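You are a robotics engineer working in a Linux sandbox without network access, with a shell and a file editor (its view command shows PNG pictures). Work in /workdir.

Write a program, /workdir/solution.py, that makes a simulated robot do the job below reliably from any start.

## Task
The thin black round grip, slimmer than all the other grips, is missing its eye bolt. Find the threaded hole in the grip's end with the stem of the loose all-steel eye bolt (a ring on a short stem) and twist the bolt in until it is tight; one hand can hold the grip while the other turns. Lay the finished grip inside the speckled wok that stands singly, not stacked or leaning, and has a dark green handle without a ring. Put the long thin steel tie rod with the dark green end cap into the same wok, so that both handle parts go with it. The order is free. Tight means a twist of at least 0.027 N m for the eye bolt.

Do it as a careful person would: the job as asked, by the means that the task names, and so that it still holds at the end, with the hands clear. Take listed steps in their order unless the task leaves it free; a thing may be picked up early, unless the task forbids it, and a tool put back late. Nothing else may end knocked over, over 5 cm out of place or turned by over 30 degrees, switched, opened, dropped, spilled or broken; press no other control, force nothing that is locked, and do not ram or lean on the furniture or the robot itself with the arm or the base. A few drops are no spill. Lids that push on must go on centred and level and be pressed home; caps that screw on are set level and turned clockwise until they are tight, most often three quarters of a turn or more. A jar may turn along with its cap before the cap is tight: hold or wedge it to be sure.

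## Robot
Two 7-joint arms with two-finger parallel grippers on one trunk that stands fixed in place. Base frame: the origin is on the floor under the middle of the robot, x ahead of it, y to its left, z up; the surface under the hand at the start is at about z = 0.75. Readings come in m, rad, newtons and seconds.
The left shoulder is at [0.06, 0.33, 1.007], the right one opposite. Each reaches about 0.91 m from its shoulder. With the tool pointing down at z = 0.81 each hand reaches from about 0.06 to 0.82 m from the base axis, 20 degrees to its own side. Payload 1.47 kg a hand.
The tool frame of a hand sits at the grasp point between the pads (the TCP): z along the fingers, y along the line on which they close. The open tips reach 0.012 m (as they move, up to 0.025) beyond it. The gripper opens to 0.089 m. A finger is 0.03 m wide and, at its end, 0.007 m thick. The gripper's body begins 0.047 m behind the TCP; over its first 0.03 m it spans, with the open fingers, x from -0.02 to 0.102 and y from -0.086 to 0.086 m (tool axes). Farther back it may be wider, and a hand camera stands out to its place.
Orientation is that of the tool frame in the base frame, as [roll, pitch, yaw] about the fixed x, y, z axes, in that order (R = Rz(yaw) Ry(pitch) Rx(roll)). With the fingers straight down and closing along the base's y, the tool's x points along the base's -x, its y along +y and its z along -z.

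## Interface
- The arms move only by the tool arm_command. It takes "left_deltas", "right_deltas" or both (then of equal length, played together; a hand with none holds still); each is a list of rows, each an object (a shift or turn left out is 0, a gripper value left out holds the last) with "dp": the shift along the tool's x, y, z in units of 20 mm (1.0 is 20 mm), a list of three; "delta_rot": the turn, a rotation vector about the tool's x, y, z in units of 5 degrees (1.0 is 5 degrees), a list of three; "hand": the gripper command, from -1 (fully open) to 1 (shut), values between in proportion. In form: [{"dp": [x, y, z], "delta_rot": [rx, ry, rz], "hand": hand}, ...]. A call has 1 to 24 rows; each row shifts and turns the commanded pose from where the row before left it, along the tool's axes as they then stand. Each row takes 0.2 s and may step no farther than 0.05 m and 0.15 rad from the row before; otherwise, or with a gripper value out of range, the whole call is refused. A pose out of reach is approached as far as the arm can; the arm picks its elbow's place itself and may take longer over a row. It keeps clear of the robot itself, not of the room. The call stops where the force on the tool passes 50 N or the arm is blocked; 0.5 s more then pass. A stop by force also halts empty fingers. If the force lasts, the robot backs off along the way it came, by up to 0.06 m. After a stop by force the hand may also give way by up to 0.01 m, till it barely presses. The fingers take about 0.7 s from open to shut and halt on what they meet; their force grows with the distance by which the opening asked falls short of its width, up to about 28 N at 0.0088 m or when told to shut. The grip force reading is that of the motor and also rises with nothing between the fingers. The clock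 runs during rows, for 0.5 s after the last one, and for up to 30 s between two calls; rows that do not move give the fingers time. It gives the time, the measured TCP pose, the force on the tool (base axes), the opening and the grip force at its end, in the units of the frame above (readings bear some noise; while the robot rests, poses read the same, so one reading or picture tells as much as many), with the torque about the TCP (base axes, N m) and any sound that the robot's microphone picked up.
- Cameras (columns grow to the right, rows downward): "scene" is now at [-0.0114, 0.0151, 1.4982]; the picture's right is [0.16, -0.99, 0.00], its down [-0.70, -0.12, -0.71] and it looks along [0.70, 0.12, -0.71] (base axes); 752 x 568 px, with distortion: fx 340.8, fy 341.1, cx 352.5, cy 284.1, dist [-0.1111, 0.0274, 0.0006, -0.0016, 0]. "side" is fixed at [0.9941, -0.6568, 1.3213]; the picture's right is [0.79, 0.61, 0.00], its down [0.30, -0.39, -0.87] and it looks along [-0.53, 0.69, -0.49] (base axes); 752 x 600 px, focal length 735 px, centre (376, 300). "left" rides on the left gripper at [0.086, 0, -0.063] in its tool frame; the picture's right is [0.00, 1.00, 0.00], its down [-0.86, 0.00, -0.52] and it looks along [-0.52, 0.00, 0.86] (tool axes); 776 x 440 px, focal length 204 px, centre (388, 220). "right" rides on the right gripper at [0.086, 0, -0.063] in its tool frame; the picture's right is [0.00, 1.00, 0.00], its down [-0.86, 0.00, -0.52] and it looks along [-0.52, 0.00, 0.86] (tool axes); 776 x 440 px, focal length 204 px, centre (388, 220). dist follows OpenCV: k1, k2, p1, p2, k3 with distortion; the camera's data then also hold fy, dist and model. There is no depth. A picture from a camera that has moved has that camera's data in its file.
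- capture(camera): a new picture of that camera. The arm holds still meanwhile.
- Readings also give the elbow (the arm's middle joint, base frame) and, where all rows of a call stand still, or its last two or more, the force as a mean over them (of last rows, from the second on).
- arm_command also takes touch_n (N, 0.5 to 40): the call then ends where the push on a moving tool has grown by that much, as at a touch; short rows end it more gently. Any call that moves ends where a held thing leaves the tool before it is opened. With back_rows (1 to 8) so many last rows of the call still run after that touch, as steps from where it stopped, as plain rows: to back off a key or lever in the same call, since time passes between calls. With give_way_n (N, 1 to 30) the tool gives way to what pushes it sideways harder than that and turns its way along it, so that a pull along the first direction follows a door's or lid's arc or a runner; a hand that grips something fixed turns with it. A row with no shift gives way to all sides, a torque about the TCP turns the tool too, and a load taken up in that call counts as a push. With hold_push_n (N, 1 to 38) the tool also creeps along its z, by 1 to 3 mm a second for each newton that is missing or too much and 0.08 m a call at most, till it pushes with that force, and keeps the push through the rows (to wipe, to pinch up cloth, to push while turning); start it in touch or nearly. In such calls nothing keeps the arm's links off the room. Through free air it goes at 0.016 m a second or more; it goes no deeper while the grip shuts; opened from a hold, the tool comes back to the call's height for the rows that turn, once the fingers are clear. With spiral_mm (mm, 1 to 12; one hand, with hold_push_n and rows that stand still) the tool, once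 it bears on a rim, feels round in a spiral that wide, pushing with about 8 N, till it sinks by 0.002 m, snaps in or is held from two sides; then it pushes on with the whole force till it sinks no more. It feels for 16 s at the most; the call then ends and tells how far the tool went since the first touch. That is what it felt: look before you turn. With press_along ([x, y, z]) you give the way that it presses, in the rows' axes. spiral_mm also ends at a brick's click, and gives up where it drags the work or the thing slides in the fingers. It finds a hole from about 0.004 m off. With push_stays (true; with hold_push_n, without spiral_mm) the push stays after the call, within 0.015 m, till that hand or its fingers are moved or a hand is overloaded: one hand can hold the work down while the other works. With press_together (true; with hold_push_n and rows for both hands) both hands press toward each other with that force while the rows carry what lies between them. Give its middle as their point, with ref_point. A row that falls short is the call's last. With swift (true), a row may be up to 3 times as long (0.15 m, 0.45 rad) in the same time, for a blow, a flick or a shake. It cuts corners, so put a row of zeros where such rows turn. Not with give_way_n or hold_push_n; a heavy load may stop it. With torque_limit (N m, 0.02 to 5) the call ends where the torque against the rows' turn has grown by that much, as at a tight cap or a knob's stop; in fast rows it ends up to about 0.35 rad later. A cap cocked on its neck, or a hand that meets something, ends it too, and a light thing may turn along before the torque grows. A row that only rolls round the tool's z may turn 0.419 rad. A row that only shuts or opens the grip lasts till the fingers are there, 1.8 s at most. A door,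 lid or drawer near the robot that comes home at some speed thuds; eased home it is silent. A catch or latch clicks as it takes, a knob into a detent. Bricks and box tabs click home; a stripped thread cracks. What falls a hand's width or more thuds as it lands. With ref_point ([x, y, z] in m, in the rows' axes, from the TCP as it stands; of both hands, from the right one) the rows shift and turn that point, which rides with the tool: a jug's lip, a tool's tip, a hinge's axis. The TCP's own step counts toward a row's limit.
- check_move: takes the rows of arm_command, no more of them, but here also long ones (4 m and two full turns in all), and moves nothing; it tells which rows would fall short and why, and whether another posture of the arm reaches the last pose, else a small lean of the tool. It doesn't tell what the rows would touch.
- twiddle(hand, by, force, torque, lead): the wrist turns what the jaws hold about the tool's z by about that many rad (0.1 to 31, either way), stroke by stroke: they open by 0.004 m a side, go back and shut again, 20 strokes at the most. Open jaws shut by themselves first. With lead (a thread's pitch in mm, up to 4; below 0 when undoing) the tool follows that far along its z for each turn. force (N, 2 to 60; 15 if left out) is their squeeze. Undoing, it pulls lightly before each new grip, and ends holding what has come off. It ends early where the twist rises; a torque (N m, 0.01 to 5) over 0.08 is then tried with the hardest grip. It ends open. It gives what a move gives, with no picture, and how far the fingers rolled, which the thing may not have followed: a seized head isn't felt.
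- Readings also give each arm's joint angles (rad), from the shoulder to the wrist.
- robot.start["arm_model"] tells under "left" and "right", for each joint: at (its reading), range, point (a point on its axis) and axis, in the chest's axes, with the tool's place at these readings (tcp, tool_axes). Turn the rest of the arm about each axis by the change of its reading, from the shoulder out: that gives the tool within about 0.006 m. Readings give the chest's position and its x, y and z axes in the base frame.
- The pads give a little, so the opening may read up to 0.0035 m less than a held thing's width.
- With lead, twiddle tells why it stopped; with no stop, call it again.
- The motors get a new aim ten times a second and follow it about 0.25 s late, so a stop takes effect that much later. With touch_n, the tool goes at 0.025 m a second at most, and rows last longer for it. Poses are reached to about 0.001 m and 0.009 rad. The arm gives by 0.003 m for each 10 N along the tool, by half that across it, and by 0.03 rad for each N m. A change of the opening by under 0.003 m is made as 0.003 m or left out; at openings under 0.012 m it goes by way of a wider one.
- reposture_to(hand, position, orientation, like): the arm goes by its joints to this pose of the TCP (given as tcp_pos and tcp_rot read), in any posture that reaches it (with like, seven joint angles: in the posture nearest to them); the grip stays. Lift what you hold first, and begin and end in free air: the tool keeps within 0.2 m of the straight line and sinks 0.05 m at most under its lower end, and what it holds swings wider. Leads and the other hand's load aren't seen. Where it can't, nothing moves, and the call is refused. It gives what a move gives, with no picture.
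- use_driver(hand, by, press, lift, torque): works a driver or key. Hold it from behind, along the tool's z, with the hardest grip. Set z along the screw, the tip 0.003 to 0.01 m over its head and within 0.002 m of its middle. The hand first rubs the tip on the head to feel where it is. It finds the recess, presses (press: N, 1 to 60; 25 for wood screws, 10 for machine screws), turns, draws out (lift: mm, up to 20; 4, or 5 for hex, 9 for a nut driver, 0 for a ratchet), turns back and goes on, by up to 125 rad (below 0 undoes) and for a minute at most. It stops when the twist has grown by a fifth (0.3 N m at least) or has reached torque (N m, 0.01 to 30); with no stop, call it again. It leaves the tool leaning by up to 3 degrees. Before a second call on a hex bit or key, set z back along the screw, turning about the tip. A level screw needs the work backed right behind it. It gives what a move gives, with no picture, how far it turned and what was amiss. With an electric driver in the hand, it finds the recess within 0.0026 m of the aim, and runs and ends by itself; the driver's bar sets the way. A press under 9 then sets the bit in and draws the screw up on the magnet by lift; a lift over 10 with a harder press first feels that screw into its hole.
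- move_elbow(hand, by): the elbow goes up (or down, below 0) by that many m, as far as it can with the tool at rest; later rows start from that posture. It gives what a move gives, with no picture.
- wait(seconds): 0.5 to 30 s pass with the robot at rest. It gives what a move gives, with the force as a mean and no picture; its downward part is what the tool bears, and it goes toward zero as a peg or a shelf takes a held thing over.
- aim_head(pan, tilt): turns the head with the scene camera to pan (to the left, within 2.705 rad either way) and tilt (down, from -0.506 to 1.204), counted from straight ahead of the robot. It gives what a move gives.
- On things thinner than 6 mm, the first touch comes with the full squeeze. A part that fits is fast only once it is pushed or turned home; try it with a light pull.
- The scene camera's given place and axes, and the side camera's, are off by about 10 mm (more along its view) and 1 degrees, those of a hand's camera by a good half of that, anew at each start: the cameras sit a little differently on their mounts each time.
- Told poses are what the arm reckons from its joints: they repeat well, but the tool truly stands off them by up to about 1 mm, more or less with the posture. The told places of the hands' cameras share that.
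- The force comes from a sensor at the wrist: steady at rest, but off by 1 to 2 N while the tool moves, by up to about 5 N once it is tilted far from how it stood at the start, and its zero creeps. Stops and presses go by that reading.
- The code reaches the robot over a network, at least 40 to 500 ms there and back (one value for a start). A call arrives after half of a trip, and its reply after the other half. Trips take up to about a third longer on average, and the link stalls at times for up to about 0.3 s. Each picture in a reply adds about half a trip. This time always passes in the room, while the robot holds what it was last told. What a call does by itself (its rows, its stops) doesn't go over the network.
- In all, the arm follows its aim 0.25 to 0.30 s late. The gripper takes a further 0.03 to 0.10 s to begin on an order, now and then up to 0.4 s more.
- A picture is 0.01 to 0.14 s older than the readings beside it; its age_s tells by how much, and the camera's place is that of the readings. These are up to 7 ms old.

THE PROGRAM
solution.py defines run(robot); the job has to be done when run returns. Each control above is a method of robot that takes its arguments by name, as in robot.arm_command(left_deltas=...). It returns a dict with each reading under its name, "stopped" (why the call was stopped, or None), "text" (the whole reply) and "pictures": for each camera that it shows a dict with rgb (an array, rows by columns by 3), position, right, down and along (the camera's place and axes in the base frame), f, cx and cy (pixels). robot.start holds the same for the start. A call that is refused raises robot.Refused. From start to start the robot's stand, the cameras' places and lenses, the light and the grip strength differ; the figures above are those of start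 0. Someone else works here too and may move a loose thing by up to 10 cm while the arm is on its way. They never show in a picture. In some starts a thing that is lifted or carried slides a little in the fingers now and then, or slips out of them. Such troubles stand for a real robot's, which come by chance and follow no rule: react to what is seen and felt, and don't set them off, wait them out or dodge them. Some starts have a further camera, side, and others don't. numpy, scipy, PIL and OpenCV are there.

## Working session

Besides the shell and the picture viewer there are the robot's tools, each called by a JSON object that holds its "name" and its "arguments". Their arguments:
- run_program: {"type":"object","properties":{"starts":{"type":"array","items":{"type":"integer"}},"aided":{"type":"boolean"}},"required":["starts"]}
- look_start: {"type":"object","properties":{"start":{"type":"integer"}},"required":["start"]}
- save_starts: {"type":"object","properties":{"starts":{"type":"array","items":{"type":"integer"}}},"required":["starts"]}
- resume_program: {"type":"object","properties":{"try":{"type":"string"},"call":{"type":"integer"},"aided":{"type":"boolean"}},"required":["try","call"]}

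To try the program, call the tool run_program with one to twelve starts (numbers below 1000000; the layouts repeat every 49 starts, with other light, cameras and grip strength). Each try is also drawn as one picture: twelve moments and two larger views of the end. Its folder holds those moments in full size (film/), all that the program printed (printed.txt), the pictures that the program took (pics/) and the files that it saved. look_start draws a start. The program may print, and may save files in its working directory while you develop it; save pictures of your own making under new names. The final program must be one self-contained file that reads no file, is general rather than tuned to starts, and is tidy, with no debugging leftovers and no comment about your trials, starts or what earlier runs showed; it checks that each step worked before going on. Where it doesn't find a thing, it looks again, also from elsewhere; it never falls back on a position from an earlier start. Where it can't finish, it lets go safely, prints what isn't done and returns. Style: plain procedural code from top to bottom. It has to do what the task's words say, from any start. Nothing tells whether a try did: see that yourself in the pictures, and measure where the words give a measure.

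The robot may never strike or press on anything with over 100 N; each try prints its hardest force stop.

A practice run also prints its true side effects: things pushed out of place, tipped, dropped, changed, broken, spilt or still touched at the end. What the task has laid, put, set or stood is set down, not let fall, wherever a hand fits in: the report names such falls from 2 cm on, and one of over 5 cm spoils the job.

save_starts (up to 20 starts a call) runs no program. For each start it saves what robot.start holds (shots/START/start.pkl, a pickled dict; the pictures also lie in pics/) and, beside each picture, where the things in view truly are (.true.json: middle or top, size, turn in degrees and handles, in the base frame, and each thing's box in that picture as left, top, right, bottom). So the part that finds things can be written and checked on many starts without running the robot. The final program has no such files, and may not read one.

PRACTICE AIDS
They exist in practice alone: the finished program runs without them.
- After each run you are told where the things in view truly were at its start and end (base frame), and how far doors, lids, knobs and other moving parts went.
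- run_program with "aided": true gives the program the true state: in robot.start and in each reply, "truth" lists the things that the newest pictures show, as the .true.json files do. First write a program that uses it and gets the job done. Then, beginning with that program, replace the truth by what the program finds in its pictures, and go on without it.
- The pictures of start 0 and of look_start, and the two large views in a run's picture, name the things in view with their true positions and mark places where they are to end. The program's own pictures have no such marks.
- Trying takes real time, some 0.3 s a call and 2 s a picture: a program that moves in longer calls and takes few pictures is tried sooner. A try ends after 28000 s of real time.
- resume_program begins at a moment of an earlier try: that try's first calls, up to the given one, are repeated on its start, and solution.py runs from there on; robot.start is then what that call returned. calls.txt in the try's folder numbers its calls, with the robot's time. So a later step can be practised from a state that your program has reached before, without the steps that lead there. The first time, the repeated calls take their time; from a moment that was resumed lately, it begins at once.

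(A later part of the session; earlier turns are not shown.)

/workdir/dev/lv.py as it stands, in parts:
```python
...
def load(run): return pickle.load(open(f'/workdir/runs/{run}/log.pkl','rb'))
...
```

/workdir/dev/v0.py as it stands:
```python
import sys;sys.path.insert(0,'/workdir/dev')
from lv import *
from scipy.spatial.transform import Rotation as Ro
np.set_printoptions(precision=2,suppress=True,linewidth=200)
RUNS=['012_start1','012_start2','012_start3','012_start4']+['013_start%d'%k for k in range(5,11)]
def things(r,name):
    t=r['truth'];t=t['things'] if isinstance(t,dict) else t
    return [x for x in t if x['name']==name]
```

{"name": "run_program", "arguments": {"starts": [96,1079,1020,1024,1028,1012,1022,1093,1159,1003,1121,1062]}}

```text
start 96: the program ran to its end; ended at 501 s after 233 calls; force stops 0; side effects: none; picture: runs/040_start96/film.png
truly, at the start (base frame, m): thin round grip middle [0.356, -0.105, 0.761], turned -90.0 degrees; wok top [0.737, 0.098, 0.753], turned -74.0 degrees; handle tie rod middle [0.442, 0.113, 0.764], turned -90.0 degrees; speckled wok middle [0.737, 0.098, 0.794], turned -74.0 degrees; tie rod end cap middle [0.415, 0.113, 0.764], slid to 0.0002 (shut 0.0, open 0.08); eye bolt middle [0.419, -0.01, 0.752], turned -90.0 degrees; wok handle middle [0.672, 0.33, 0.811], turned -74.0 degrees
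truly, at the end (base frame, m): thin round grip middle [0.703, 0.115, 0.767], turned -4.0 degrees; wok top [0.737, 0.098, 0.753], turned -74.0 degrees; handle tie rod middle [0.725, 0.087, 0.767], turned -4.0 degrees; speckled wok middle [0.737, 0.098, 0.794], turned -74.0 degrees; wok handle middle [0.673, 0.33, 0.811], turned -74.0 degrees; screw middle [0.698, 0.238, 0.807], turned 16.0 degrees; bare wok middle [0.72, -0.474, 0.849], turned 108.0 degrees; bare wok middle [0.72, -0.474, 0.842], turned 90.0 degrees; bare wok middle [0.72, -0.474, 0.834], turned 126.0 degrees; eye bolt middle [0.639, -0.288, 0.77], turned -90.0 degrees; bare wok middle [0.72, -0.474, 0.827], turned 108.0 degrees
truly, parts that move: tie rod end cap slides from 0 (shut) to 80 (open) mm: 0.2 at the start, 0.2 to 3.4 on the way, 3 at the end
Setback: the right hand was stopped on its way
Setback: the right hand was stopped on its way
All done.

start 1079: the program ran to its end; ended at 598 s after 275 calls; force stops 0; side effects: none; picture: runs/040_start1079/film.png
truly, at the start (base frame, m): thin round grip middle [0.306, -0.155, 0.761], turned -90.0 degrees; wok top [0.687, 0.048, 0.753], turned -75.0 degrees; handle tie rod middle [0.392, 0.063, 0.764], turned -90.0 degrees; speckled wok middle [0.687, 0.048, 0.794], turned -75.0 degrees; tie rod end cap middle [0.365, 0.063, 0.764], slid to 0.0002 (shut 0.0, open 0.08); eye bolt middle [0.588, -0.288, 0.796], turned -90.0 degrees; eye bolt middle [0.369, -0.06, 0.752], turned -90.0 degrees; eye bolt middle [0.601, -0.239, 0.77], turned -90.0 degrees; eye bolt middle [0.607, -0.305, 0.77], turned -90.0 degrees; eye bolt middle [0.589, -0.338, 0.77], turned -90.0 degrees; thick round grip middle [0.673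, -0.288, 0.796], turned -90.0 degrees; patterned rag middle [0.631, -0.122, 0.752], its own corners [[0.563, -0.136, 0.755], [0.57, -0.1, 0.753], [0.694, -0.109, 0.753], [0.688, -0.145, 0.755]], 41% lying open; wok handle middle [0.697, -0.23, 0.793], turned -175.0 degrees; wok handle middle [0.623, 0.28, 0.811], turned -74.0 degrees; eyeless round grip middle [0.67, -0.272, 0.77], turned -90.0 degrees; nut middle [0.661, 0.205, 0.815], turned 16.0 degrees
truly, at the end (base frame, m): thin round grip middle [0.647, 0.065, 0.768], turned -167.0 degrees; wok top [0.687, 0.048, 0.753], turned -75.0 degrees; handle tie rod middle [0.671, 0.027, 0.767], turned -3.0 degrees; speckled wok middle [0.687, 0.048, 0.794], turned -75.0 degrees; wok handle middle [0.623, 0.28, 0.811], turned -74.0 degrees; nut middle [0.661, 0.205, 0.815], turned 16.0 degrees; eye bolt middle [0.589, -0.338, 0.77], turned -90.0 degrees; bare wok middle [0.67, -0.524, 0.849], turned 108.0 degrees; eye bolt middle [0.588, -0.288, 0.796], turned -90.0 degrees; bare wok middle [0.67, -0.524, 0.842], turned 90.0 degrees; bare wok middle [0.67, -0.524, 0.834], turned 126.0 degrees; bare wok middle [0.67, -0.524, 0.827], turned 108.0 degrees; bare wok middle [0.67, -0.524, 0.82], turned 90.0 degrees; bare wok middle [0.67, -0.524, 0.813], turned 126.0 degrees; bare wok middle [0.67, -0.524, 0.806], turned 108.0 degrees; eye bolt middle [0.607, -0.305, 0.77], turned -90.0 degrees
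truly, parts that move: tie rod end cap slides from 0 (shut) to 80 (open) mm: 0.2 at the start, 0.2 to 6.9 on the way, 6.8 at the end
Setback: the right hand was stopped on its way
Setback: the left hand was stopped on its way
Setback: the left hand was stopped on its way
All done.

start 1020: the program ran to its end; ended at 387 s after 187 calls; force stops 0; side effects: none; picture: runs/040_start1020/film.png
truly, at the start (base frame, m): thin round grip middle [0.306, -0.105, 0.761], turned -90.0 degrees; wok top [0.687, 0.098, 0.753], turned -75.0 degrees; handle tie rod middle [0.392, 0.113, 0.764], turned -90.0 degrees; speckled wok middle [0.687, 0.098, 0.794], turned -75.0 degrees; tie rod end cap middle [0.365, 0.113, 0.764], slid to 0.0002 (shut 0.0, open 0.08); eye bolt middle [0.369, -0.01, 0.752], turned -90.0 degrees; eye bolt middle [0.588, -0.238, 0.796], turned -90.0 degrees; wok handle middle [0.623, 0.33, 0.811], turned -74.0 degrees; eye bolt middle [0.601, -0.189, 0.77], turned -90.0 degrees
truly, at the end (base frame, m): thin round grip middle [0.63, 0.112, 0.774], turned 7.0 degrees; wok top [0.687, 0.098, 0.753], turned -75.0 degrees; handle tie rod middle [0.659, 0.088, 0.767], turned 1.0 degrees; speckled wok middle [0.687, 0.098, 0.794], turned -75.0 degrees; wok handle middle [0.623, 0.33, 0.811], turned -74.0 degrees; bare wok middle [0.67, -0.474, 0.849], turned 108.0 degrees; bare wok middle [0.67, -0.474, 0.842], turned 90.0 degrees; bare wok middle [0.67, -0.474, 0.834], turned 126.0 degrees; bare wok middle [0.67, -0.474, 0.827], turned 108.0 degrees; bare wok middle [0.67, -0.474, 0.82], turned 90.0 degrees; bare wok middle [0.67, -0.474, 0.813], turned 126.0 degrees; eye bolt middle [0.589, -0.288, 0.77], turned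 -90.0 degrees; bare wok middle [0.67, -0.474, 0.806], turned 108.0 degrees; bare wok middle [0.67, -0.474, 0.798], turned 90.0 degrees; eye bolt middle [0.636, 0.027, 0.769], turned 6.0 degrees; tie rod end cap middle [0.659, 0.064, 0.767], slid to 0.0036 (shut 0.0, open 0.08)
truly, parts that move: tie rod end cap slides from 0 (shut) to 80 (open) mm: 0.2 at the start, 0.2 to 4.1 on the way, 3.6 at the end
Setback: the left hand was stopped on its way
All done.

start 1024: the program ran to its end; ended at 389 s after 171 calls; force stops 0; side effects: none; picture: runs/040_start1024/film.png
truly, at the start (base frame, m): thin round grip middle [0.306, -0.105, 0.761], turned -90.0 degrees; wok top [0.687, 0.098, 0.753], turned -75.0 degrees; handle tie rod middle [0.392, 0.113, 0.764], turned -90.0 degrees; speckled wok middle [0.687, 0.098, 0.794], turned -75.0 degrees; tie rod end cap middle [0.365, 0.113, 0.764], slid to 0.0002 (shut 0.0, open 0.08); eye bolt middle [0.369, -0.01, 0.752], turned -90.0 degrees; nut middle [0.629, 0.245, 0.815], turned 16.0 degrees; eye bolt middle [0.588, -0.238, 0.796], turned -90.0 degrees; wok handle middle [0.623, 0.33, 0.811], turned -74.0 degrees; nut middle [0.661, 0.255, 0.815], turned 16.0 degrees; eye bolt middle [0.601, -0.189, 0.77], turned -90.0 degrees; eye bolt middle [0.607, -0.255, 0.77], turned -90.0 degrees; eye bolt middle [0.589, -0.288, 0.77], turned -90.0 degrees
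truly, at the end (base frame, m): thin round grip middle [0.631, 0.111, 0.774], turned 5.0 degrees; wok top [0.687, 0.098, 0.753], turned -75.0 degrees; handle tie rod middle [0.658, 0.083, 0.767], turned 2.0 degrees; speckled wok middle [0.687, 0.098, 0.794], turned -75.0 degrees; nut middle [0.629, 0.245, 0.815], turned 16.0 degrees; wok handle middle [0.623, 0.33, 0.811], turned -74.0 degrees; nut middle [0.661, 0.255, 0.815], turned 16.0 degrees; bare wok middle [0.67, -0.474, 0.849], turned 108.0 degrees; bare wok middle [0.67, -0.474, 0.842], turned 90.0 degrees; bare wok middle [0.67, -0.474, 0.834], turned 126.0 degrees; bare wok middle [0.67, -0.474, 0.827], turned 108.0 degrees; bare wok middle [0.67, -0.474, 0.82], turned 90.0 degrees; bare wok middle [0.67, -0.474, 0.813], turned 126.0 degrees; eye bolt middle [0.589, -0.288, 0.77], turned -90.0 degrees; bare wok middle [0.67, -0.474, 0.806], turned 108.0 degrees; bare wok middle [0.67, -0.474, 0.798], turned 90.0 degrees
truly, parts that move: tie rod end cap slides from 0 (shut) to 80 (open) mm: 0.2 at the start, 0.2 to 2.5 on the way, 1.8 at the end
All done.

start 1028: the program ran to its end; ended at 578 s after 289 calls; force stops 0; side effects: none; picture: runs/040_start1028/film.png
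truly, at the start (base frame, m): thin round grip middle [0.356, -0.105, 0.761], turned -90.0 degrees; wok top [0.737, 0.098, 0.753], turned -74.0 degrees; handle tie rod middle [0.442, 0.113, 0.764], turned -90.0 degrees; speckled wok middle [0.737, 0.098, 0.794], turned -74.0 degrees; tie rod end cap middle [0.415, 0.113, 0.764], slid to 0.0002 (shut 0.0, open 0.08); wok handle middle [0.672, 0.33, 0.811], turned -74.0 degrees; eye bolt middle [0.419, -0.01, 0.752], turned -90.0 degrees
truly, at the end (base frame, m): thin round grip middle [0.695, 0.112, 0.769], turned 8.0 degrees; wok top [0.737, 0.098, 0.753], turned -75.0 degrees; handle tie rod middle [0.723, 0.094, 0.767], turned -29.0 degrees; speckled wok middle [0.737, 0.098, 0.794], turned -75.0 degrees; wok handle middle [0.673, 0.33, 0.811], turned -74.0 degrees; bare wok middle [0.72, -0.474, 0.849], turned 108.0 degrees; bare wok middle [0.72, -0.474, 0.842], turned 90.0 degrees; bare wok middle [0.72, -0.474, 0.834], turned 126.0 degrees; eye bolt middle [0.639, -0.288, 0.77], turned -90.0 degrees; bare wok middle [0.72, -0.474, 0.827], turned 108.0 degrees
truly, parts that move: tie rod end cap slides from 0 (shut) to 80 (open) mm: 0.2 at the start, 0.1 to 0.3 on the way, 0.1 at the end
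Setback: the right hand was stopped on its way
Setback: the right hand was stopped on its way
Setback: the right hand was stopped on its way
Setback: the right hand was stopped on its way
All done.

start 1012: the program ran to its end; ended at 839 s after 376 calls; force stops 0; side effects: none; picture: runs/040_start1012/film.png
truly, at the start (base frame, m): thin round grip middle [0.356, -0.055, 0.761], turned -90.0 degrees; wok top [0.737, 0.148, 0.753], turned -75.0 degrees; handle tie rod middle [0.442, 0.163, 0.764], turned -90.0 degrees; speckled wok middle [0.737, 0.148, 0.794], turned -75.0 degrees; tie rod end cap middle [0.415, 0.163, 0.764], slid to 0.0002 (shut 0.0, open 0.08); eye bolt middle [0.419, 0.04, 0.752], turned -90.0 degrees; wok handle middle [0.673, 0.379, 0.811], turned -74.0 degrees; eye bolt middle [0.638, -0.188, 0.796], turned -90.0 degrees; eye bolt middle [0.651, -0.139, 0.77], turned -90.0 degrees
truly, at the end (base frame, m): thin round grip middle [0.7, 0.164, 0.768], turned -3.0 degrees; wok top [0.737, 0.148, 0.753], turned -75.0 degrees; handle tie rod middle [0.723, 0.148, 0.767], turned -4.0 degrees; speckled wok middle [0.737, 0.148, 0.794], turned -75.0 degrees; wok handle middle [0.673, 0.38, 0.811], turned -74.0 degrees; eye bolt middle [0.695, 0.079, 0.766], turned 177.0 degrees; bare wok middle [0.72, -0.424, 0.849], turned 108.0 degrees; bare wok middle [0.72, -0.424, 0.842], turned 90.0 degrees; bare wok middle [0.72, -0.424, 0.834], turned 126.0 degrees
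truly, parts that move: tie rod end cap slides from 0 (shut) to 80 (open) mm: 0.2 at the start, -0 to 0.2 on the way, -0 at the end
Setback: the left hand was stopped on its way
Setback: the left hand was stopped on its way
Setback: the left hand was stopped on its way
Setback: the left hand was stopped on its way
Setback: the left hand was stopped on its way
Setback: the right hand was stopped on its way
All done.

start 1022: the program ran to its end; ended at 404 s after 173 calls; force stops 0; side effects: none; picture: runs/040_start1022/film.png
truly, at the start (base frame, m): thin round grip middle [0.306, -0.105, 0.761], turned -90.0 degrees; wok top [0.687, 0.098, 0.753], turned -75.0 degrees; handle tie rod middle [0.392, 0.113, 0.764], turned -90.0 degrees; speckled wok middle [0.687, 0.098, 0.794], turned -75.0 degrees; tie rod end cap middle [0.365, 0.113, 0.764], slid to 0.0002 (shut 0.0, open 0.08); wok handle middle [0.623, 0.33, 0.811], turned -74.0 degrees; nut middle [0.661, 0.255, 0.815], turned 16.0 degrees; eye bolt middle [0.369, -0.01, 0.752], turned -90.0 degrees; eye bolt middle [0.588, -0.238, 0.796], turned -90.0 degrees; screwdriver middle [0.692, 0.127, 0.773], turned 6.0 degrees; eye bolt middle [0.601, -0.189, 0.77], turned -90.0 degrees; patterned rag middle [0.631, -0.072, 0.752], its own corners [[0.563, -0.086, 0.755], [0.57, -0.05, 0.753], [0.694, -0.059, 0.753], [0.688, -0.095, 0.755]], 41% lying open; eye bolt middle [0.607, -0.255, 0.77], turned -90.0 degrees
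truly, at the end (base frame, m): thin round grip middle [0.646, 0.115, 0.768], turned 0.0 degrees; wok top [0.687, 0.098, 0.753], turned -75.0 degrees; handle tie rod middle [0.67, 0.102, 0.767], turned 3.0 degrees; speckled wok middle [0.687, 0.098, 0.794], turned -75.0 degrees; wok handle middle [0.623, 0.33, 0.811], turned -74.0 degrees; nut middle [0.661, 0.255, 0.815], turned 16.0 degrees; bare wok middle [0.67, -0.474, 0.849], turned 108.0 degrees; bare wok middle [0.67, -0.474, 0.842], turned 90.0 degrees; bare wok middle [0.67, -0.474, 0.834], turned 126.0 degrees; bare wok middle [0.67, -0.474, 0.827], turned 108.0 degrees; bare wok middle [0.67, -0.474, 0.82], turned 90.0 degrees; bare wok middle [0.67, -0.474, 0.813], turned 126.0 degrees; eye bolt middle [0.589, -0.288, 0.77], turned -90.0 degrees; bare wok middle [0.67, -0.474, 0.806], turned 108.0 degrees; bare wok middle [0.67, -0.474, 0.798], turned 90.0 degrees; bare wok middle [0.67, -0.474, 0.791], turned 126.0 degrees
truly, parts that move: tie rod end cap slides from 0 (shut) to 80 (open) mm: 0.2 at the start, -0 to 0.2 on the way, 0.1 at the end
All done.

start 1093: the program ran to its end; ended at 669 s after 308 calls; force stops 1, the hardest at 50 N; side effects: none; picture: runs/040_start1093/film.png
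truly, at the start (base frame, m): thin round grip middle [0.406, -0.105, 0.761], turned -90.0 degrees; wok top [0.787, 0.098, 0.753], turned -75.0 degrees; handle tie rod middle [0.492, 0.113, 0.764], turned -90.0 degrees; speckled wok middle [0.787, 0.098, 0.794], turned -75.0 degrees; eye bolt middle [0.469, -0.01, 0.752], turned -90.0 degrees; tie rod end cap middle [0.465, 0.113, 0.764], slid to 0.0002 (shut 0.0, open 0.08); eye bolt middle [0.688, -0.238, 0.796], turned -90.0 degrees
truly, at the end (base frame, m): thin round grip middle [0.751, 0.113, 0.768], turned -4.0 degrees; wok top [0.787, 0.098, 0.753], turned -75.0 degrees; handle tie rod middle [0.772, 0.086, 0.767], turned 2.0 degrees; speckled wok middle [0.787, 0.098, 0.794], turned -75.0 degrees; wok handle middle [0.723, 0.33, 0.811], turned -74.0 degrees
truly, parts that move: tie rod end cap slides from 0 (shut) to 80 (open) mm: 0.2 at the start, 0.2 to 2.5 on the way, 2.4 at the end
Setback: the thread did not catch
Setback: the right hand was stopped on its way
Setback: the left hand was stopped on its way
Setback: the left hand was stopped on its way
All done.

start 1159: the program ran to its end; ended at 398 s after 200 calls; force stops 0; side effects: none; picture: runs/040_start1159/film.png
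truly, at the start (base frame, m): thin round grip middle [0.356, -0.055, 0.761], turned -90.0 degrees; wok top [0.737, 0.148, 0.753], turned -74.0 degrees; handle tie rod middle [0.442, 0.163, 0.764], turned -90.0 degrees; speckled wok middle [0.737, 0.148, 0.794], turned -74.0 degrees; tie rod end cap middle [0.415, 0.163, 0.764], slid to 0.0002 (shut 0.0, open 0.08); eye bolt middle [0.419, 0.04, 0.752], turned -90.0 degrees; wok handle middle [0.672, 0.38, 0.811], turned -74.0 degrees; eye bolt middle [0.638, -0.188, 0.796], turned -90.0 degrees; eye bolt middle [0.651, -0.139, 0.77], turned -90.0 degrees; eye bolt middle [0.639, -0.238, 0.77], turned -90.0 degrees; eye bolt middle [0.657, -0.205, 0.77], turned -90.0 degrees; patterned rag middle [0.681, -0.022, 0.752], its own corners [[0.613, -0.036, 0.755], [0.62, 0.0, 0.753], [0.744, -0.009, 0.753], [0.738, -0.045, 0.755]], 41% lying open; thick round grip middle [0.723, -0.188, 0.796], turned -90.0 degrees
truly, at the end (base frame, m): thin round grip middle [0.699, 0.163, 0.768], turned 0.0 degrees; wok top [0.737, 0.148, 0.753], turned -74.0 degrees; handle tie rod middle [0.722, 0.132, 0.767], turned 0.0 degrees; speckled wok middle [0.737, 0.148, 0.794], turned -74.0 degrees; wok handle middle [0.673, 0.38, 0.811], turned -74.0 degrees; bare wok middle [0.72, -0.424, 0.849], turned 108.0 degrees; eye bolt middle [0.696, 0.079, 0.765], turned -1.0 degrees; bare wok middle [0.72, -0.424, 0.842], turned 90.0 degrees; bare wok middle [0.72, -0.424, 0.834], turned 126.0 degrees
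truly, parts that move: tie rod end cap slides from 0 (shut) to 80 (open) mm: 0.2 at the start, -0 to 4.9 on the way, 4.8 at the end
Setback: the left hand was stopped on its way
Setback: the left hand was stopped on its way
All done.

start 1003: the program ran to its end; ended at 386 s after 171 calls; force stops 0; side effects: none; picture: runs/040_start1003/film.png
truly, at the start (base frame, m): thin round grip middle [0.356, -0.105, 0.761], turned -90.0 degrees; wok top [0.737, 0.098, 0.753], turned -74.0 degrees; handle tie rod middle [0.442, 0.113, 0.764], turned -90.0 degrees; speckled wok middle [0.737, 0.098, 0.794], turned -74.0 degrees; tie rod end cap middle [0.415, 0.113, 0.764], slid to 0.0002 (shut 0.0, open 0.08); wok handle middle [0.672, 0.33, 0.811], turned -74.0 degrees; eye bolt middle [0.419, -0.01, 0.752], turned -90.0 degrees; eye bolt middle [0.638, -0.238, 0.796], turned -90.0 degrees; eye bolt middle [0.651, -0.189, 0.77], turned -90.0 degrees
truly, at the end (base frame, m): thin round grip middle [0.699, 0.111, 0.768], turned 3.0 degrees; wok top [0.737, 0.098, 0.753], turned -74.0 degrees; handle tie rod middle [0.724, 0.098, 0.767], turned -30.0 degrees; speckled wok middle [0.737, 0.098, 0.794], turned -74.0 degrees; wok handle middle [0.673, 0.33, 0.811], turned -74.0 degrees; bare wok middle [0.72, -0.474, 0.849], turned 108.0 degrees; bare wok middle [0.72, -0.474, 0.842], turned 90.0 degrees; bare wok middle [0.72, -0.474, 0.834], turned 126.0 degrees; eye bolt middle [0.639, -0.288, 0.77], turned -90.0 degrees; bare wok middle [0.72, -0.474, 0.827], turned 108.0 degrees
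truly, parts that move: tie rod end cap slides from 0 (shut) to 80 (open) mm: 0.2 at the start, 0.1 to 0.2 on the way, 0.1 at the end
All done.

start 1121: the program ran to its end; ended at 388 s after 178 calls; force stops 0; side effects: none; picture: runs/040_start1121/film.png
truly, at the start (base frame, m): thin round grip middle [0.356, -0.105, 0.761], turned -90.0 degrees; wok top [0.737, 0.098, 0.753], turned -75.0 degrees; handle tie rod middle [0.442, 0.113, 0.764], turned -90.0 degrees; speckled wok middle [0.737, 0.098, 0.794], turned -75.0 degrees; eye bolt middle [0.419, -0.01, 0.752], turned -90.0 degrees; tie rod end cap middle [0.415, 0.113, 0.764], slid to 0.0002 (shut 0.0, open 0.08); eye bolt middle [0.638, -0.238, 0.796], turned -90.0 degrees; eye bolt middle [0.651, -0.189, 0.77], turned -90.0 degrees; eye bolt middle [0.657, -0.255, 0.77], turned -90.0 degrees; eye bolt middle [0.639, -0.288, 0.77], turned -90.0 degrees
truly, at the end (base frame, m): thin round grip middle [0.702, 0.113, 0.767], turned 0.0 degrees; wok top [0.737, 0.098, 0.753], turned -75.0 degrees; handle tie rod middle [0.726, 0.091, 0.767], turned -5.0 degrees; speckled wok middle [0.737, 0.098, 0.794], turned -75.0 degrees; wok handle middle [0.673, 0.33, 0.811], turned -74.0 degrees; bare wok middle [0.72, -0.474, 0.849], turned 108.0 degrees; bare wok middle [0.72, -0.474, 0.842], turned 90.0 degrees; bare wok middle [0.72, -0.474, 0.834], turned 126.0 degrees; eye bolt middle [0.639, -0.288, 0.77], turned -90.0 degrees; bare wok middle [0.72, -0.474, 0.827], turned 108.0 degrees
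truly, parts that move: tie rod end cap slides from 0 (shut) to 80 (open) mm: 0.2 at the start, 0.2 to 2.8 on the way, 2.4 at the end
All done.

start 1062: the program ran to its end; ended at 363 s after 187 calls; force stops 0; side effects: none; picture: runs/040_start1062/film.png
truly, at the start (base frame, m): thin round grip middle [0.406, -0.105, 0.761], turned -90.0 degrees; wok top [0.787, 0.098, 0.753], turned -74.0 degrees; handle tie rod middle [0.492, 0.113, 0.764], turned -90.0 degrees; speckled wok middle [0.787, 0.098, 0.794], turned -74.0 degrees; tie rod end cap middle [0.465, 0.113, 0.764], slid to 0.0002 (shut 0.0, open 0.08); eye bolt middle [0.469, -0.01, 0.752], turned -90.0 degrees; screw middle [0.73, 0.239, 0.818], turned 15.0 degrees; wok handle middle [0.722, 0.33, 0.811], turned -74.0 degrees; screw middle [0.748, 0.238, 0.807], turned 16.0 degrees; screw middle [0.763, 0.249, 0.818], turned 15.0 degrees
truly, at the end (base frame, m): thin round grip middle [0.747, 0.111, 0.768], turned 0.0 degrees; wok top [0.787, 0.098, 0.753], turned -74.0 degrees; handle tie rod middle [0.77, 0.093, 0.767], turned 5.0 degrees; speckled wok middle [0.787, 0.098, 0.794], turned -74.0 degrees; screw middle [0.73, 0.239, 0.818], turned 16.0 degrees; wok handle middle [0.723, 0.33, 0.811], turned -74.0 degrees; screw middle [0.748, 0.238, 0.807], turned 16.0 degrees; screw middle [0.763, 0.249, 0.818], turned 15.0 degrees
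truly, parts that move: tie rod end cap slides from 0 (shut) to 80 (open) mm: 0.2 at the start, 0.1 to 0.2 on the way, 0.1 at the end
Setback: the left hand was stopped on its way
All done.
```

```bash
cd /workdir; python3 dev/ver.py '040_*' 2>&1 | cut -c1-220; python3 dev/tr.py 040_start1093 | grep -n -i "force\|start_thr" | cut -c1-250 | head -50
```

```text
040_start1003 snugs 2 Tz 0.31 strokes 11 spirals 1
040_start1012 snugs 1 Tz 0.21 strokes 11 spirals 1
040_start1020 snugs 1 Tz 0.37 strokes 11 spirals 1
040_start1022 snugs 1 Tz 0.30 strokes 11 spirals 1
040_start1024 snugs 1 Tz 0.23 strokes 11 spirals 1
040_start1028 snugs 1 Tz 0.36 strokes 11 spirals 1
040_start1062 snugs 1 Tz 0.36 strokes 12 spirals 1
040_start1079 snugs 1 Tz 0.36 strokes 11 spirals 1
040_start1093 snugs 1 Tz 0.28 strokes 11 spirals 3
040_start1121 snugs 1 Tz 0.15 strokes 11 spirals 1
040_start1159 snugs 1 Tz 0.20 strokes 11 spirals 1
040_start96 snugs 2 Tz 0.35 strokes 11 spirals 1
19: 19  33.7 run>persist>put_tie_r>pick>grasp>touch_dow l 468.3 111.7 774.4 F[-0.2  0.6  0.8] Tz0.00 w47.9 q-2.81 row 18 (left hand): the force on the tool changed b 
28: 28  55.5 run>persist>put_tie_r>lay_in_wo>touch_dow l 754.6 66.0 783.3 F[0.  0.1 0.2] Tz0.01 w28.4 q-1.30 row 18 (left hand): the force on the tool changed b 
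40: 40  82.7 run>persist>fit_bolt>pick_bolt>pick>grasp>touch_dow l 474.9 -10.5 775.4 F[-0.3 -0.1  0.2] Tz0.00 w40.8 q-2.58 row 18 (left hand): the force on the tool changed b 
48: 48 100.7 run>persist>fit_bolt>hand_over>touch_dow r 458.9 -41.7 912.2 F[ 0.3 -0.1  0.6] Tz0.00 w24.8 q-2.39 row 12 (right hand): the force on the tool changed  
74: 74 143.0 run>persist>fit_bolt>pick>grasp>touch_dow l 377.5 -105.1 774.8 F[ 0.2 -0.1  0.5] Tz-0.01 w43.2 q-2.27 row 18 (left hand): the force on the tool changed b 
82: 82 159.2 run>persist>fit_bolt>start_thr>travel>move r 459.9 -35.7 990.0 F[ 0.7 -0.2  0. ] Tz0.01 w4.4 q-2.34  
83: 83 163.9 run>persist>fit_bolt>start_thr>touch_dow r 459.5 -35.6 955.6 F[ 0.  -0.5  0.1] Tz0.00 w4.4 q-2.35 row 20 (right hand): the force on the tool changed  
84: 84 167.2 run>persist>fit_bolt>start_thr r 459.3 -38.7 945.8 F[ 0.2 -1.1  1.2] Tz0.01 w4.4 q-2.35 row 2 (right hand): it sank and bears again, or is  ['the right tool went since the first touch: [-0.0006, -0.0025, -0.0057]']
85: 85 169.3 run>persist>fit_bolt>start_thr>turn_righ r 457.9 -39.4 943.9 F[-0.1 -0.2  1.1] Tz0.00 w4.4 q-1.20 row 8 (right hand): the force on the tool passed it ['stops so far: 1, the hardest at 50 N']
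86: 86 170.2 run>persist>fit_bolt>start_thr>shift>move r 457.9 -39.4 944.8 F[ 0.4 -0.1  0. ] Tz0.00 w4.4 q-1.21  ['stops so far: 1, the hardest at 50 N']
87: 87 171.2 run>persist>fit_bolt>start_thr>shift>move r 458.1 -39.2 946.1 F[0.3 0.  0. ] Tz0.00 w4.4 q-1.21  ['stops so far: 1, the hardest at 50 N']
88: 88 172.1 run>persist>fit_bolt>start_thr>shift>move r 458.1 -39.3 948.2 F[ 0.1  0.3 -0.2] Tz0.00 w4.4 q-1.21  ['stops so far: 1, the hardest at 50 N']
89: 89 173.1 run>persist>fit_bolt>start_thr>shift>move r 458.0 -39.2 949.1 F[0.4 0.2 0. ] Tz0.01 w4.4 q-1.21  ['stops so far: 1, the hardest at 50 N']
90: 90 174.2 run>persist>fit_bolt>start_thr>move r 457.9 -39.5 989.9 F[0.2 0.  0.2] Tz0.00 w4.4 q-1.20  ['stops so far: 1, the hardest at 50 N']
91: 91 176.7 run>persist>fit_bolt>start_thr>travel>move r 460.3 -35.1 990.1 F[ 0.1  0.1 -0.2] Tz0.01 w4.4 q-2.35  ['stops so far: 1, the hardest at 50 N']
92: 92 177.6 run>persist>fit_bolt>start_thr>travel>move r 459.2 -35.1 990.0 F[ 0.3 -0.1 -0.1] Tz0.01 w4.4 q-2.35  ['stops so far: 1, the hardest at 50 N']
93: 93 183.2 run>persist>fit_bolt>start_thr>touch_dow r 459.3 -35.0 947.4 F[ 0.3 -0.1  0.4] Tz0.00 w4.4 q-2.35 row 24 (right hand): the force on the tool changed  ['stops so far: 1, the hardest at 50 N']
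94: 94 198.3 run>persist>fit_bolt>start_thr r 466.5 -52.5 913.2 F[ 0.3 -1.6  1.1] Tz0.02 w4.4 q-2.31 row 2 (right hand): it sank and bears again, or is  ['the right tool went since the first touch: [0.0073, -0.0168, -0.0294]', 'stops so far: 1, the h
95: 95 202.3 run>persist>fit_bolt>start_thr>turn_righ r 466.2 -53.4 906.7 F[-1.6 -3.5  3.2] Tz0.04 w4.4 q0.82  ['stops so far: 1, the hardest at 50 N']
96: 96 203.2 run>persist>fit_bolt>start_thr>shift>move r 466.5 -53.8 908.0 F[-0.9 -3.6  1.3] Tz0.04 w4.4 q0.82  ['stops so far: 1, the hardest at 50 N']
97: 97 204.2 run>persist>fit_bolt>start_thr>shift>move r 466.8 -53.7 908.5 F[-1.3 -3.7  0.8] Tz0.05 w4.4 q0.82  ['stops so far: 1, the hardest at 50 N']
98: 98 205.1 run>persist>fit_bolt>start_thr>shift>move r 466.6 -53.6 910.1 F[-0.4 -3.1  0.3] Tz0.03 w4.4 q0.82  ['stops so far: 1, the hardest at 50 N']
99: 99 206.0 run>persist>fit_bolt>start_thr>shift>move r 467.1 -52.4 912.2 F[-0.2 -1.9  0.2] Tz0.02 w4.4 q0.82  ['stops so far: 1, the hardest at 50 N']
100:100 207.1 run>persist>fit_bolt>start_thr>move r 466.2 -53.5 989.3 F[ 0.   0.  -0.6] Tz0.01 w4.4 q0.82  ['stops so far: 1, the hardest at 50 N']
107:107 230.4 run>persist>recover>set_down>touch_dow l 436.9 181.6 785.0 F[0.3 0.8 1. ] Tz0.01 w21.9 q-2.84 row 4 (left hand): the force on the tool changed by ['stops so far: 1, the hardest at 50 N']
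126:126 276.6 run>persist>fit_bolt>pick_bolt>pick>grasp>touch_dow r 495.0 -294.3 771.7 F[-0.2 -0.1  0.6] Tz0.00 w54.7 q-3.08 row 5 (right hand): the force on the tool changed b ['stops so far: 1, the hardest at 50 N']
145:145 320.8 run>persist>fit_bolt>pick_bolt>pick>grasp>touch_dow l 461.9 67.9 775.1 F[-0.4  0.4  1.1] Tz-0.01 w40.8 q-3.07 row 17 (left hand): the force on the tool changed b ['stops so far: 1, the hardest at 50 N']
160:160 351.6 run>persist>fit_bolt>pick_bolt>pick>grasp>touch_dow l 408.1 -14.4 775.1 F[-0.5  0.7  0.6] Tz-0.01 w41.1 q-0.52 row 17 (left hand): the force on the tool changed b ['stops so far: 1, the hardest at 50 N']
169:169 372.5 run>persist>fit_bolt>hand_over>touch_dow r 459.0 -42.1 913.3 F[0.  0.2 0.3] Tz0.01 w24.8 q-2.33 row 12 (right hand): the force on the tool changed  ['stops so far: 1, the hardest at 50 N']
195:195 414.0 run>persist>fit_bolt>pick>grasp>touch_dow l 439.1 183.7 774.6 F[-0.3  0.2  0.8] Tz-0.01 w42.8 q-2.76 row 17 (left hand): the force on the tool changed b ['stops so far: 1, the hardest at 50 N']
204:204 431.2 run>persist>fit_bolt>start_thr>travel>move r 459.2 -35.5 990.7 F[-0.3  0.3 -0.8] Tz0.00 w4.4 q-2.32  ['stops so far: 1, the hardest at 50 N']
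205:205 435.3 run>persist>fit_bolt>start_thr>touch_dow r 459.5 -34.8 961.8 F[0.  0.1 0.6] Tz0.00 w4.4 q-2.32 row 17 (right hand): the force on the tool changed  ['stops so far: 1, the hardest at 50 N']
206:206 452.6 run>persist>fit_bolt>start_thr r 459.4 -31.8 960.0 F[ 1.6 -4.6  5.8] Tz0.01 w4.4 q-2.30  ['the right tool went since the first touch: [0.0002, 0.0028, 0.0]', 'stops so far: 1, the hardest at 50 N']
207:207 456.5 run>persist>fit_bolt>start_thr>turn_righ r 458.6 -31.3 960.7 F[ 0.2 -3.5  3.5] Tz0.01 w4.4 q0.83  ['stops so far: 1, the hardest at 50 N']
208:208 457.5 run>persist>fit_bolt>start_thr>shift>move r 458.1 -31.2 961.3 F[ 1.  -3.8  2.3] Tz-0.01 w4.4 q0.84  ['stops so far: 1, the hardest at 50 N']
209:209 458.4 run>persist>fit_bolt>start_thr>shift>move r 458.1 -31.2 961.7 F[ 0.7 -4.2  1.2] Tz0.00 w4.4 q0.84  ['stops so far: 1, the hardest at 50 N']
210:210 459.3 run>persist>fit_bolt>start_thr>shift>move r 458.1 -31.5 962.0 F[ 0.9 -4.2  0. ] Tz0.00 w4.4 q0.84  ['stops so far: 1, the hardest at 50 N']
211:211 460.2 run>persist>fit_bolt>start_thr>shift>move r 457.9 -31.8 962.6 F[ 1.1 -4.  -1.5] Tz0.00 w4.4 q0.84  ['stops so far: 1, the hardest at 50 N']
212:212 461.2 run>persist>fit_bolt>start_thr>shift>move r 458.0 -32.1 963.6 F[ 1.5 -3.8 -2.9] Tz0.00 w4.4 q0.84  ['stops so far: 1, the hardest at 50 N']
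295:295 639.6 run>persist>put_grip>pick>grasp>touch_dow l 468.4 6.2 774.9 F[-0.4  0.3  0.4] Tz-0.01 w43.2 q-0.77 row 18 (left hand): the force on the tool changed b ['stops so far: 1, the hardest at 50 N']
304:304 660.9 run>persist>put_grip>lay_in_wo>touch_dow l 722.6 77.8 798.2 F[0.5 0.3 0.2] Tz-0.01 w21.6 q-1.13 row 13 (left hand): the force on the tool changed b ['stops so far: 1, the hardest at 50 N']
```

```bash
cd /workdir && python3 dev/tr.py 040_start1093 40 86 | cut -c1-200; python3 - <<'E'
exec(open('/workdir/dev/v0.py').read())
L=load('040_start1093')
print(L[85][1]['text'][:1500])
E
```

```text
 40  82.7 run>persist>fit_bolt>pick_bolt>pick>grasp>touch_dow l 474.9 -10.5 775.4 F[-0.3 -0.1  0.2] Tz0.00 w40.8 q-2.58 row 18 (left hand): the force on the tool changed b 
 41  84.0 run>persist>fit_bolt>pick_bolt>pick>grasp>clasp>jaws l 474.8 -11.1 776.2 F[-0.3 -1.   2.2] Tz-0.02 w28.7 q-2.58  
 42  85.8 run>persist>fit_bolt>pick_bolt>pick>grasp>shift>move l 474.6 -10.9 815.0 F[-0.5  0.  -0.3] Tz-0.01 w28.7 q-2.56  
 43  86.9 run>persist>fit_bolt>hand_over>hold_leve>travel>move l 462.0 -19.4 874.8 F[-0.2  0.2 -0.2] Tz0.00 w28.7 q-2.49  
 44  90.6 run>persist>fit_bolt>hand_over>hold_leve>move l 462.3 -19.7 874.7 F[-0.3  0.5 -0.5] Tz0.07 w28.7 q-2.71  
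 45  92.8 run>persist>fit_bolt>hand_over>jaws r 319.8 -480.1 1019.9 F[ 0.2 -0.1 -0.2] Tz0.00 w24.8 q-2.26  
 46  96.0 run>persist>fit_bolt>hand_over>bring_rig>travel>move r 458.2 -101.1 951.5 F[ 0.3 -0.3  0. ] Tz0.00 w24.8 q-2.44  
 47  97.3 run>persist>fit_bolt>hand_over>bring_rig>travel>move r 458.3 -41.8 931.8 F[ 0.2 -0.6 -0.3] Tz0.00 w24.8 q-2.38  
 48 100.7 run>persist>fit_bolt>hand_over>touch_dow r 458.9 -41.7 912.2 F[ 0.3 -0.1  0.6] Tz0.00 w24.8 q-2.39 row 12 (right hand): the force on the tool changed  
 49 101.7 run>persist>fit_bolt>hand_over>shift>move r 459.1 -42.6 913.0 F[ 0.2 -0.1  0.2] Tz0.00 w24.8 q-2.39  
 50 102.8 run>persist>fit_bolt>hand_over>clasp>jaws r 459.1 -42.5 913.0 F[ 0.1 -0.1  0.2] Tz0.00 w7.7 q-2.39  
 51 103.9 run>persist>fit_bolt>hand_over>clasp>jaws r 459.1 -42.4 913.0 F[0.4 0.3 0. ] Tz-0.03 w4.4 q-2.39  
 52 105.0 run>persist>fit_bolt>hand_over>jaws l 462.3 -19.2 874.1 F[-0.5  0.3 -0.5] Tz0.10 w39.6 q-2.71  
 53 106.3 run>persist>fit_bolt>hand_over>shift>move r 459.6 -34.8 938.1 F[0.1 0.  0. ] Tz0.00 w4.4 q-2.37  
 54 107.6 run>persist>fit_bolt>hand_over>clasp>jaws l 462.3 -19.2 874.1 F[-0.5  0.3 -0.6] Tz0.10 w7.1 q-2.71  
 55 108.7 run>persist>fit_bolt>hand_over>clasp>jaws l 461.8 -19.3 874.1 F[-2.3  0.2 -0.3] Tz0.10 w4.8 q-2.71  
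 56 109.8 run>persist>fit_bolt>hand_over>jaws r 460.0 -35.0 938.3 F[ 0.3 -0.1  0.1] Tz0.00 w20.1 q-2.37  
 57 110.7 run>persist>fit_bolt>hand_over>shift>move r 459.7 -35.5 924.9 F[ 0.4 -0.4  0.1] Tz0.00 w20.1 q-2.37  
 58 111.8 run>persist>fit_bolt>hand_over>clasp>jaws r 459.5 -35.4 924.8 F[ 0.2 -0.3  0.2] Tz0.00 w8.0 q-2.37  
 59 113.0 run>persist>fit_bolt>hand_over>clasp>jaws r 459.4 -35.1 924.9 F[0.1 0.8 0. ] Tz0.00 w4.4 q-2.38  
 60 114.3 run>persist>fit_bolt>hand_over>jaws l 462.4 -19.4 874.1 F[-0.6  0.2 -0.5] Tz0.11 w60.4 q-2.71  
 61 115.5 run>persist>fit_bolt>hand_over>shift>move r 460.2 -35.5 948.9 F[ 0.1 -0.2  0. ] Tz0.00 w4.4 q-2.37  
 62 117.5 run>persist>fit_bolt>pick>search>make_room>travel>move r 441.2 -220.3 860.9 F[ 0.3  0.  -0.1] Tz0.00 w4.4 q-2.69  
 63 121.2 run>persist>fit_bolt>pick>search>travel>move l 463.3 -18.7 874.2 F[-0.2  0.1 -0.1] Tz-0.01 w60.4 q-2.49  
 64 123.1 run>persist>fit_bolt>pick>search>travel>move l 388.6 -1.3 1030.7 F[-0.2  0.3  0.4] Tz0.00 w60.4 q-2.34  
 65 run>persist>fit_bolt>pick>search>look capture
 66 126.9 run>persist>fit_bolt>pick>grasp>jaws l 389.0 -1.2 1030.2 F[-0.2  0.3 -0.1] Tz0.00 w60.4 q-2.34  
 67 128.4 run>persist>fit_bolt>pick>grasp>approach>make_room>travel>move r 441.5 -323.0 859.1 F[ 0.3 -0.1  0. ] Tz0.00 w4.4 q-2.66  
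 68 130.1 run>persist>fit_bolt>pick>grasp>approach>travel>move l 435.6 -102.4 879.9 F[0.  0.  0.4] Tz-0.01 w60.4 q-2.33  
 69 run>persist>fit_bolt>pick>grasp>approach>look capture
 70 133.9 run>persist>fit_bolt>pick>grasp>approach>travel>move l 373.3 -105.2 809.5 F[-0.2  0.3 -0.2] Tz0.00 w60.4 q-2.24  
 71 run>persist>fit_bolt>pick>grasp>approach>look capture
 72 137.9 run>persist>fit_bolt>pick>grasp>jaws l 373.5 -105.2 809.7 F[-0.3  0.3  0.1] Tz-0.01 w43.2 q-2.24  
 73 138.8 run>persist>fit_bolt>pick>grasp>move l 377.7 -105.1 805.0 F[ 0.   0.2 -0.4] Tz-0.01 w43.2 q-2.26  
 74 143.0 run>persist>fit_bolt>pick>grasp>touch_dow l 377.5 -105.1 774.8 F[ 0.2 -0.1  0.5] Tz-0.01 w43.2 q-2.27 row 18 (left hand): the force on the tool changed b 
 75 144.0 run>persist>fit_bolt>pick>grasp>shift>move l 377.7 -104.9 778.1 F[ 0.2  0.3 -0.1] Tz-0.01 w43.2 q-2.27  
 76 145.8 run>persist>fit_bolt>pick>grasp>clasp>jaws l 377.7 -104.9 777.9 F[0.1 0.2 0. ] Tz0.00 w21.9 q-2.27  
 77 147.5 run>persist>fit_bolt>pick>grasp>shift>move l 377.3 -104.6 818.4 F[-0.1  0.3 -0.5] Tz-0.01 w21.9 q-2.26  
 78 151.1 run>persist>fit_bolt>hold_leve>travel>move l 462.2 -20.3 875.5 F[-0.1  0.2 -0.5] Tz-0.01 w21.9 q-2.47  
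 79 154.8 run>persist>fit_bolt>hold_leve>move l 462.1 -19.8 875.0 F[-0.8  0.6 -0.7] Tz0.14 w21.9 q-2.70  
 80 156.9 run>persist>fit_bolt>bring_rig>travel>move r 459.7 -94.8 1009.6 F[ 0.3 -0.4 -0.1] Tz0.00 w4.4 q-2.42  
 81 158.2 run>persist>fit_bolt>bring_rig>travel>move r 458.9 -35.5 990.1 F[ 0.1 -0.2 -0.2] Tz0.00 w4.4 q-2.35  
 82 159.2 run>persist>fit_bolt>start_thr>travel>move r 459.9 -35.7 990.0 F[ 0.7 -0.2  0. ] Tz0.01 w4.4 q-2.34  
 83 163.9 run>persist>fit_bolt>start_thr>touch_dow r 459.5 -35.6 955.6 F[ 0.  -0.5  0.1] Tz0.00 w4.4 q-2.35 row 20 (right hand): the force on the tool changed  
 84 167.2 run>persist>fit_bolt>start_thr r 459.3 -38.7 945.8 F[ 0.2 -1.1  1.2] Tz0.01 w4.4 q-2.35 row 2 (right hand): it sank and bears again, or is  ['the right tool went since the first touch: [-0.0
 85 169.3 run>persist>fit_bolt>start_thr>turn_righ r 457.9 -39.4 943.9 F[-0.1 -0.2  1.1] Tz0.00 w4.4 q-1.20 row 8 (right hand): the force on the tool passed it ['stops so far: 1, the hardest at 50 N']
 86 170.2 run>persist>fit_bolt>start_thr>shift>move r 457.9 -39.4 944.8 F[ 0.4 -0.1  0. ] Tz0.00 w4.4 q-1.21  ['stops so far: 1, the hardest at 50 N']
time: 169.3
left_tcp_pos: [0.4626, -0.0178, 0.8714]
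left_tcp_rot: [2.482, -1.558, -1.078]
left_force: [-0.7, 0.5, -2.0]
left_ft_torque: [-0.02, 0.04, 0.1]
left_grip_width: 0.0219
left_finger_force: 27.8
left_joint angles: [0.26, 0.597, -0.026, 2.107, 1.639, 1.545, -2.697]
left_elbow: [0.2611, 0.278, 1.22]
right_tcp_pos: [0.4579, -0.0394, 0.9439]
right_tcp_rot: [-3.128, 0.007, 1.813]
right_force: [-0.1, -0.2, 1.1]
right_ft_torque: [-0.02, -0.03, 0.0]
right_grip_width: 0.0044
right_finger_force: 26.1
right_joint angles: [0.873, 0.113, -0.251, 1.974, 0.03, 1.075, -1.204]
right_elbow: [0.1241, -0.2739, 1.2919]
right joints allow a turn about the tool's z of: [4.189, -1.745]
chest position: [0.0001, -0.0, 1.0069]
chest axes: [[1.0, 0.0, 0.0], [0.0, 1.0, 0.0], [0.0, 0.0, 1.0]]
head pan, tilt: [0.157, 0.995]
stops so far: 1, the hardest at 50 N
stopped in row 8 (right hand): the force on the tool passed its limit at 50 N (the readings are from after the stop); the commanded pose is now the measured one
```

```bash
cd /workdir && cat > dev/thr.py <<'E'
exec(open('/workdir/dev/v0.py').read())
import glob,os
rows=[]
for d in sorted(glob.glob('runs/0[1-9]*_start*')):
    n=int(d[5:8])
    if n<17 or n in(28,29,30) or not os.path.exists(d+'/log.pkl'):continue
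    L=load(d[5:])
    for i,(t,r,p) in enumerate(L):
        if r.get('args',{}).get('spiral_mm'):
            lz=L[i-1][1]['left_tcp_pos'][2]
            z=[(L[k][1]['right_tcp_pos'][2]-lz)*1e3 for k in(i-1,i,i+1)]
            k=i+1
            while k<len(L) and 'start_thread' in L[k][1].get('stack',[]) and not L[k][1].get('args',{}).get('spiral_mm',0) or k==i+1:k+=1
            ok=k<len(L) and 'screw_in' in L[k][1].get('stack',[])
            xy=(np.array(r['right_tcp_pos'])-L[i-1][1]['right_tcp_pos'])[:2]*1e3
            rows.append((z[1],d[5:],r['args']['spiral_mm'],z,ok,np.hypot(*xy)))
print(len(rows),sum(r[4] for r in rows))
g=[r for r in rows if r[4]]
print('ok: touch',np.percentile([r[3][0] for r in g],[0,5,50,95,100]).round(1),'spiral',np.percentile([r[3][1] for r in g],[0,5,50,95,100]).round(1),'sink',np.percentile([r[3][0]-r[3][1] for r in g],[0,5,50,95,100]).round(1),'xy',np.percentile([r[5] for r in g],[50,95,100]).round(1))
for r in sorted(rows):
    if not r[4] or r[0]<80 or r[3][0]-r[3][1]>5:print(r[1],r[2],np.round(r[3],1),r[4],round(r[5],1))
E
python3 dev/thr.py
```

```text
80 72
ok: touch [76.2 78.  82.8 87.5 89.9] spiral [74.7 76.4 80.5 83.1 85.5] sink [0.1 0.6 1.5 6.6 7.1] xy [2.6 3.8 4.1]
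040_start1093 7 [76.8 42.6 36.1] False 18.9
022_start38 7 [71.6 43.8 37.6] False 16.6
022_start38 4 [78.2 51.1 45.6] False 15.5
018_start25 7 [84.8 70.7 62.2] False 9.1
040_start1093 4 [81.2 71.4 69.5] False 3.1
018_start25 4 [84.6 73.7 72.5] False 6.7
017_start17 4 [76.2 74.7 75.1] True 1.9
018_start23 4 [76.7 74.9 75.6] True 3.1
018_start24 4 [76.3 75.1 75.1] True 1.8
018_start27 4 [82.6 76.2 74.7] True 3.0
017_start14 4 [82.7 76.5 74.6] True 3.4
017_start18 4 [82.7 76.5 77.5] True 2.3
018_start22 4 [77.4 76.8 77.3] True 2.8
022_start38 4 [83.9 77.  75.9] True 1.7
018_start21 4 [83.8 77.5 75.5] True 1.9
018_start31 4 [79.1 77.5 78. ] True 2.8
026_start72 4 [78.4 77.6 78.1] True 3.3
018_start29 4 [84.6 77.9 76. ] True 1.7
017_start20 4 [79.1 78.1 78. ] True 2.6
018_start30 4 [79.4 78.2 78.4] True 2.4
018_start28 4 [84.3 78.2 76.5] True 1.6
024_start49 4 [79.8 78.5 78. ] True 2.0
018_start26 4 [79.7 78.7 78.3] True 2.8
022_start41 4 [80.3 78.8 79.1] True 1.5
040_start1020 4 [80.3 78.9 79.4] True 3.3
027_start74 4 [84.8 79.  77.5] True 3.0
027_start79 4 [79.9 79.  79. ] True 2.1
024_start42 4 [80.9 79.1 78.8] True 4.1
040_start1159 4 [80.2 79.1 78.4] True 2.0
022_start25 4 [85.6 79.2 79.6] True 2.5
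027_start84 4 [84.1 79.3 79.9] True 3.1
024_start43 7 [86.5 79.4 78.3] False 1.8
026_start68 4 [85.5 79.4 77.8] True 1.8
026_start54 4 [85.7 79.5 77.7] True 2.7
022_start33 4 [85.8 79.6 77.9] True 2.5
024_start43 4 [87.2 79.6 78.2] False 2.6
026_start71 4 [85.6 79.6 77.6] True 1.6
026_start69 4 [80.7 79.7 79.4] True 2.9
027_start77 4 [80.5 79.9 79.4] True 4.1
022_start32 4 [87.  80.5 80.8] True 0.8
022_start40 4 [87.  80.5 79. ] True 3.4
024_start45 4 [86.6 80.5 78.6] True 2.6
026_start76 4 [87.2 80.5 81. ] True 2.7
026_start66 4 [85.8 80.6 81.3] True 3.6
026_start73 4 [86.9 80.8 79.1] True 2.1
040_start1062 4 [87.2 80.9 79.2] True 3.3
024_start50 4 [86.4 81.  81.4] True 1.5
022_start36 4 [87.4 81.  79.1] True 3.5
024_start53 4 [87.7 81.3 81.8] True 3.5
040_start1028 4 [87.7 82.7 82.7] True 3.0
040_start1079 4 [89.9 82.8 80.9] True 2.1
040_start1003 4 [89.4 83.1 81.3] True 3.1
```

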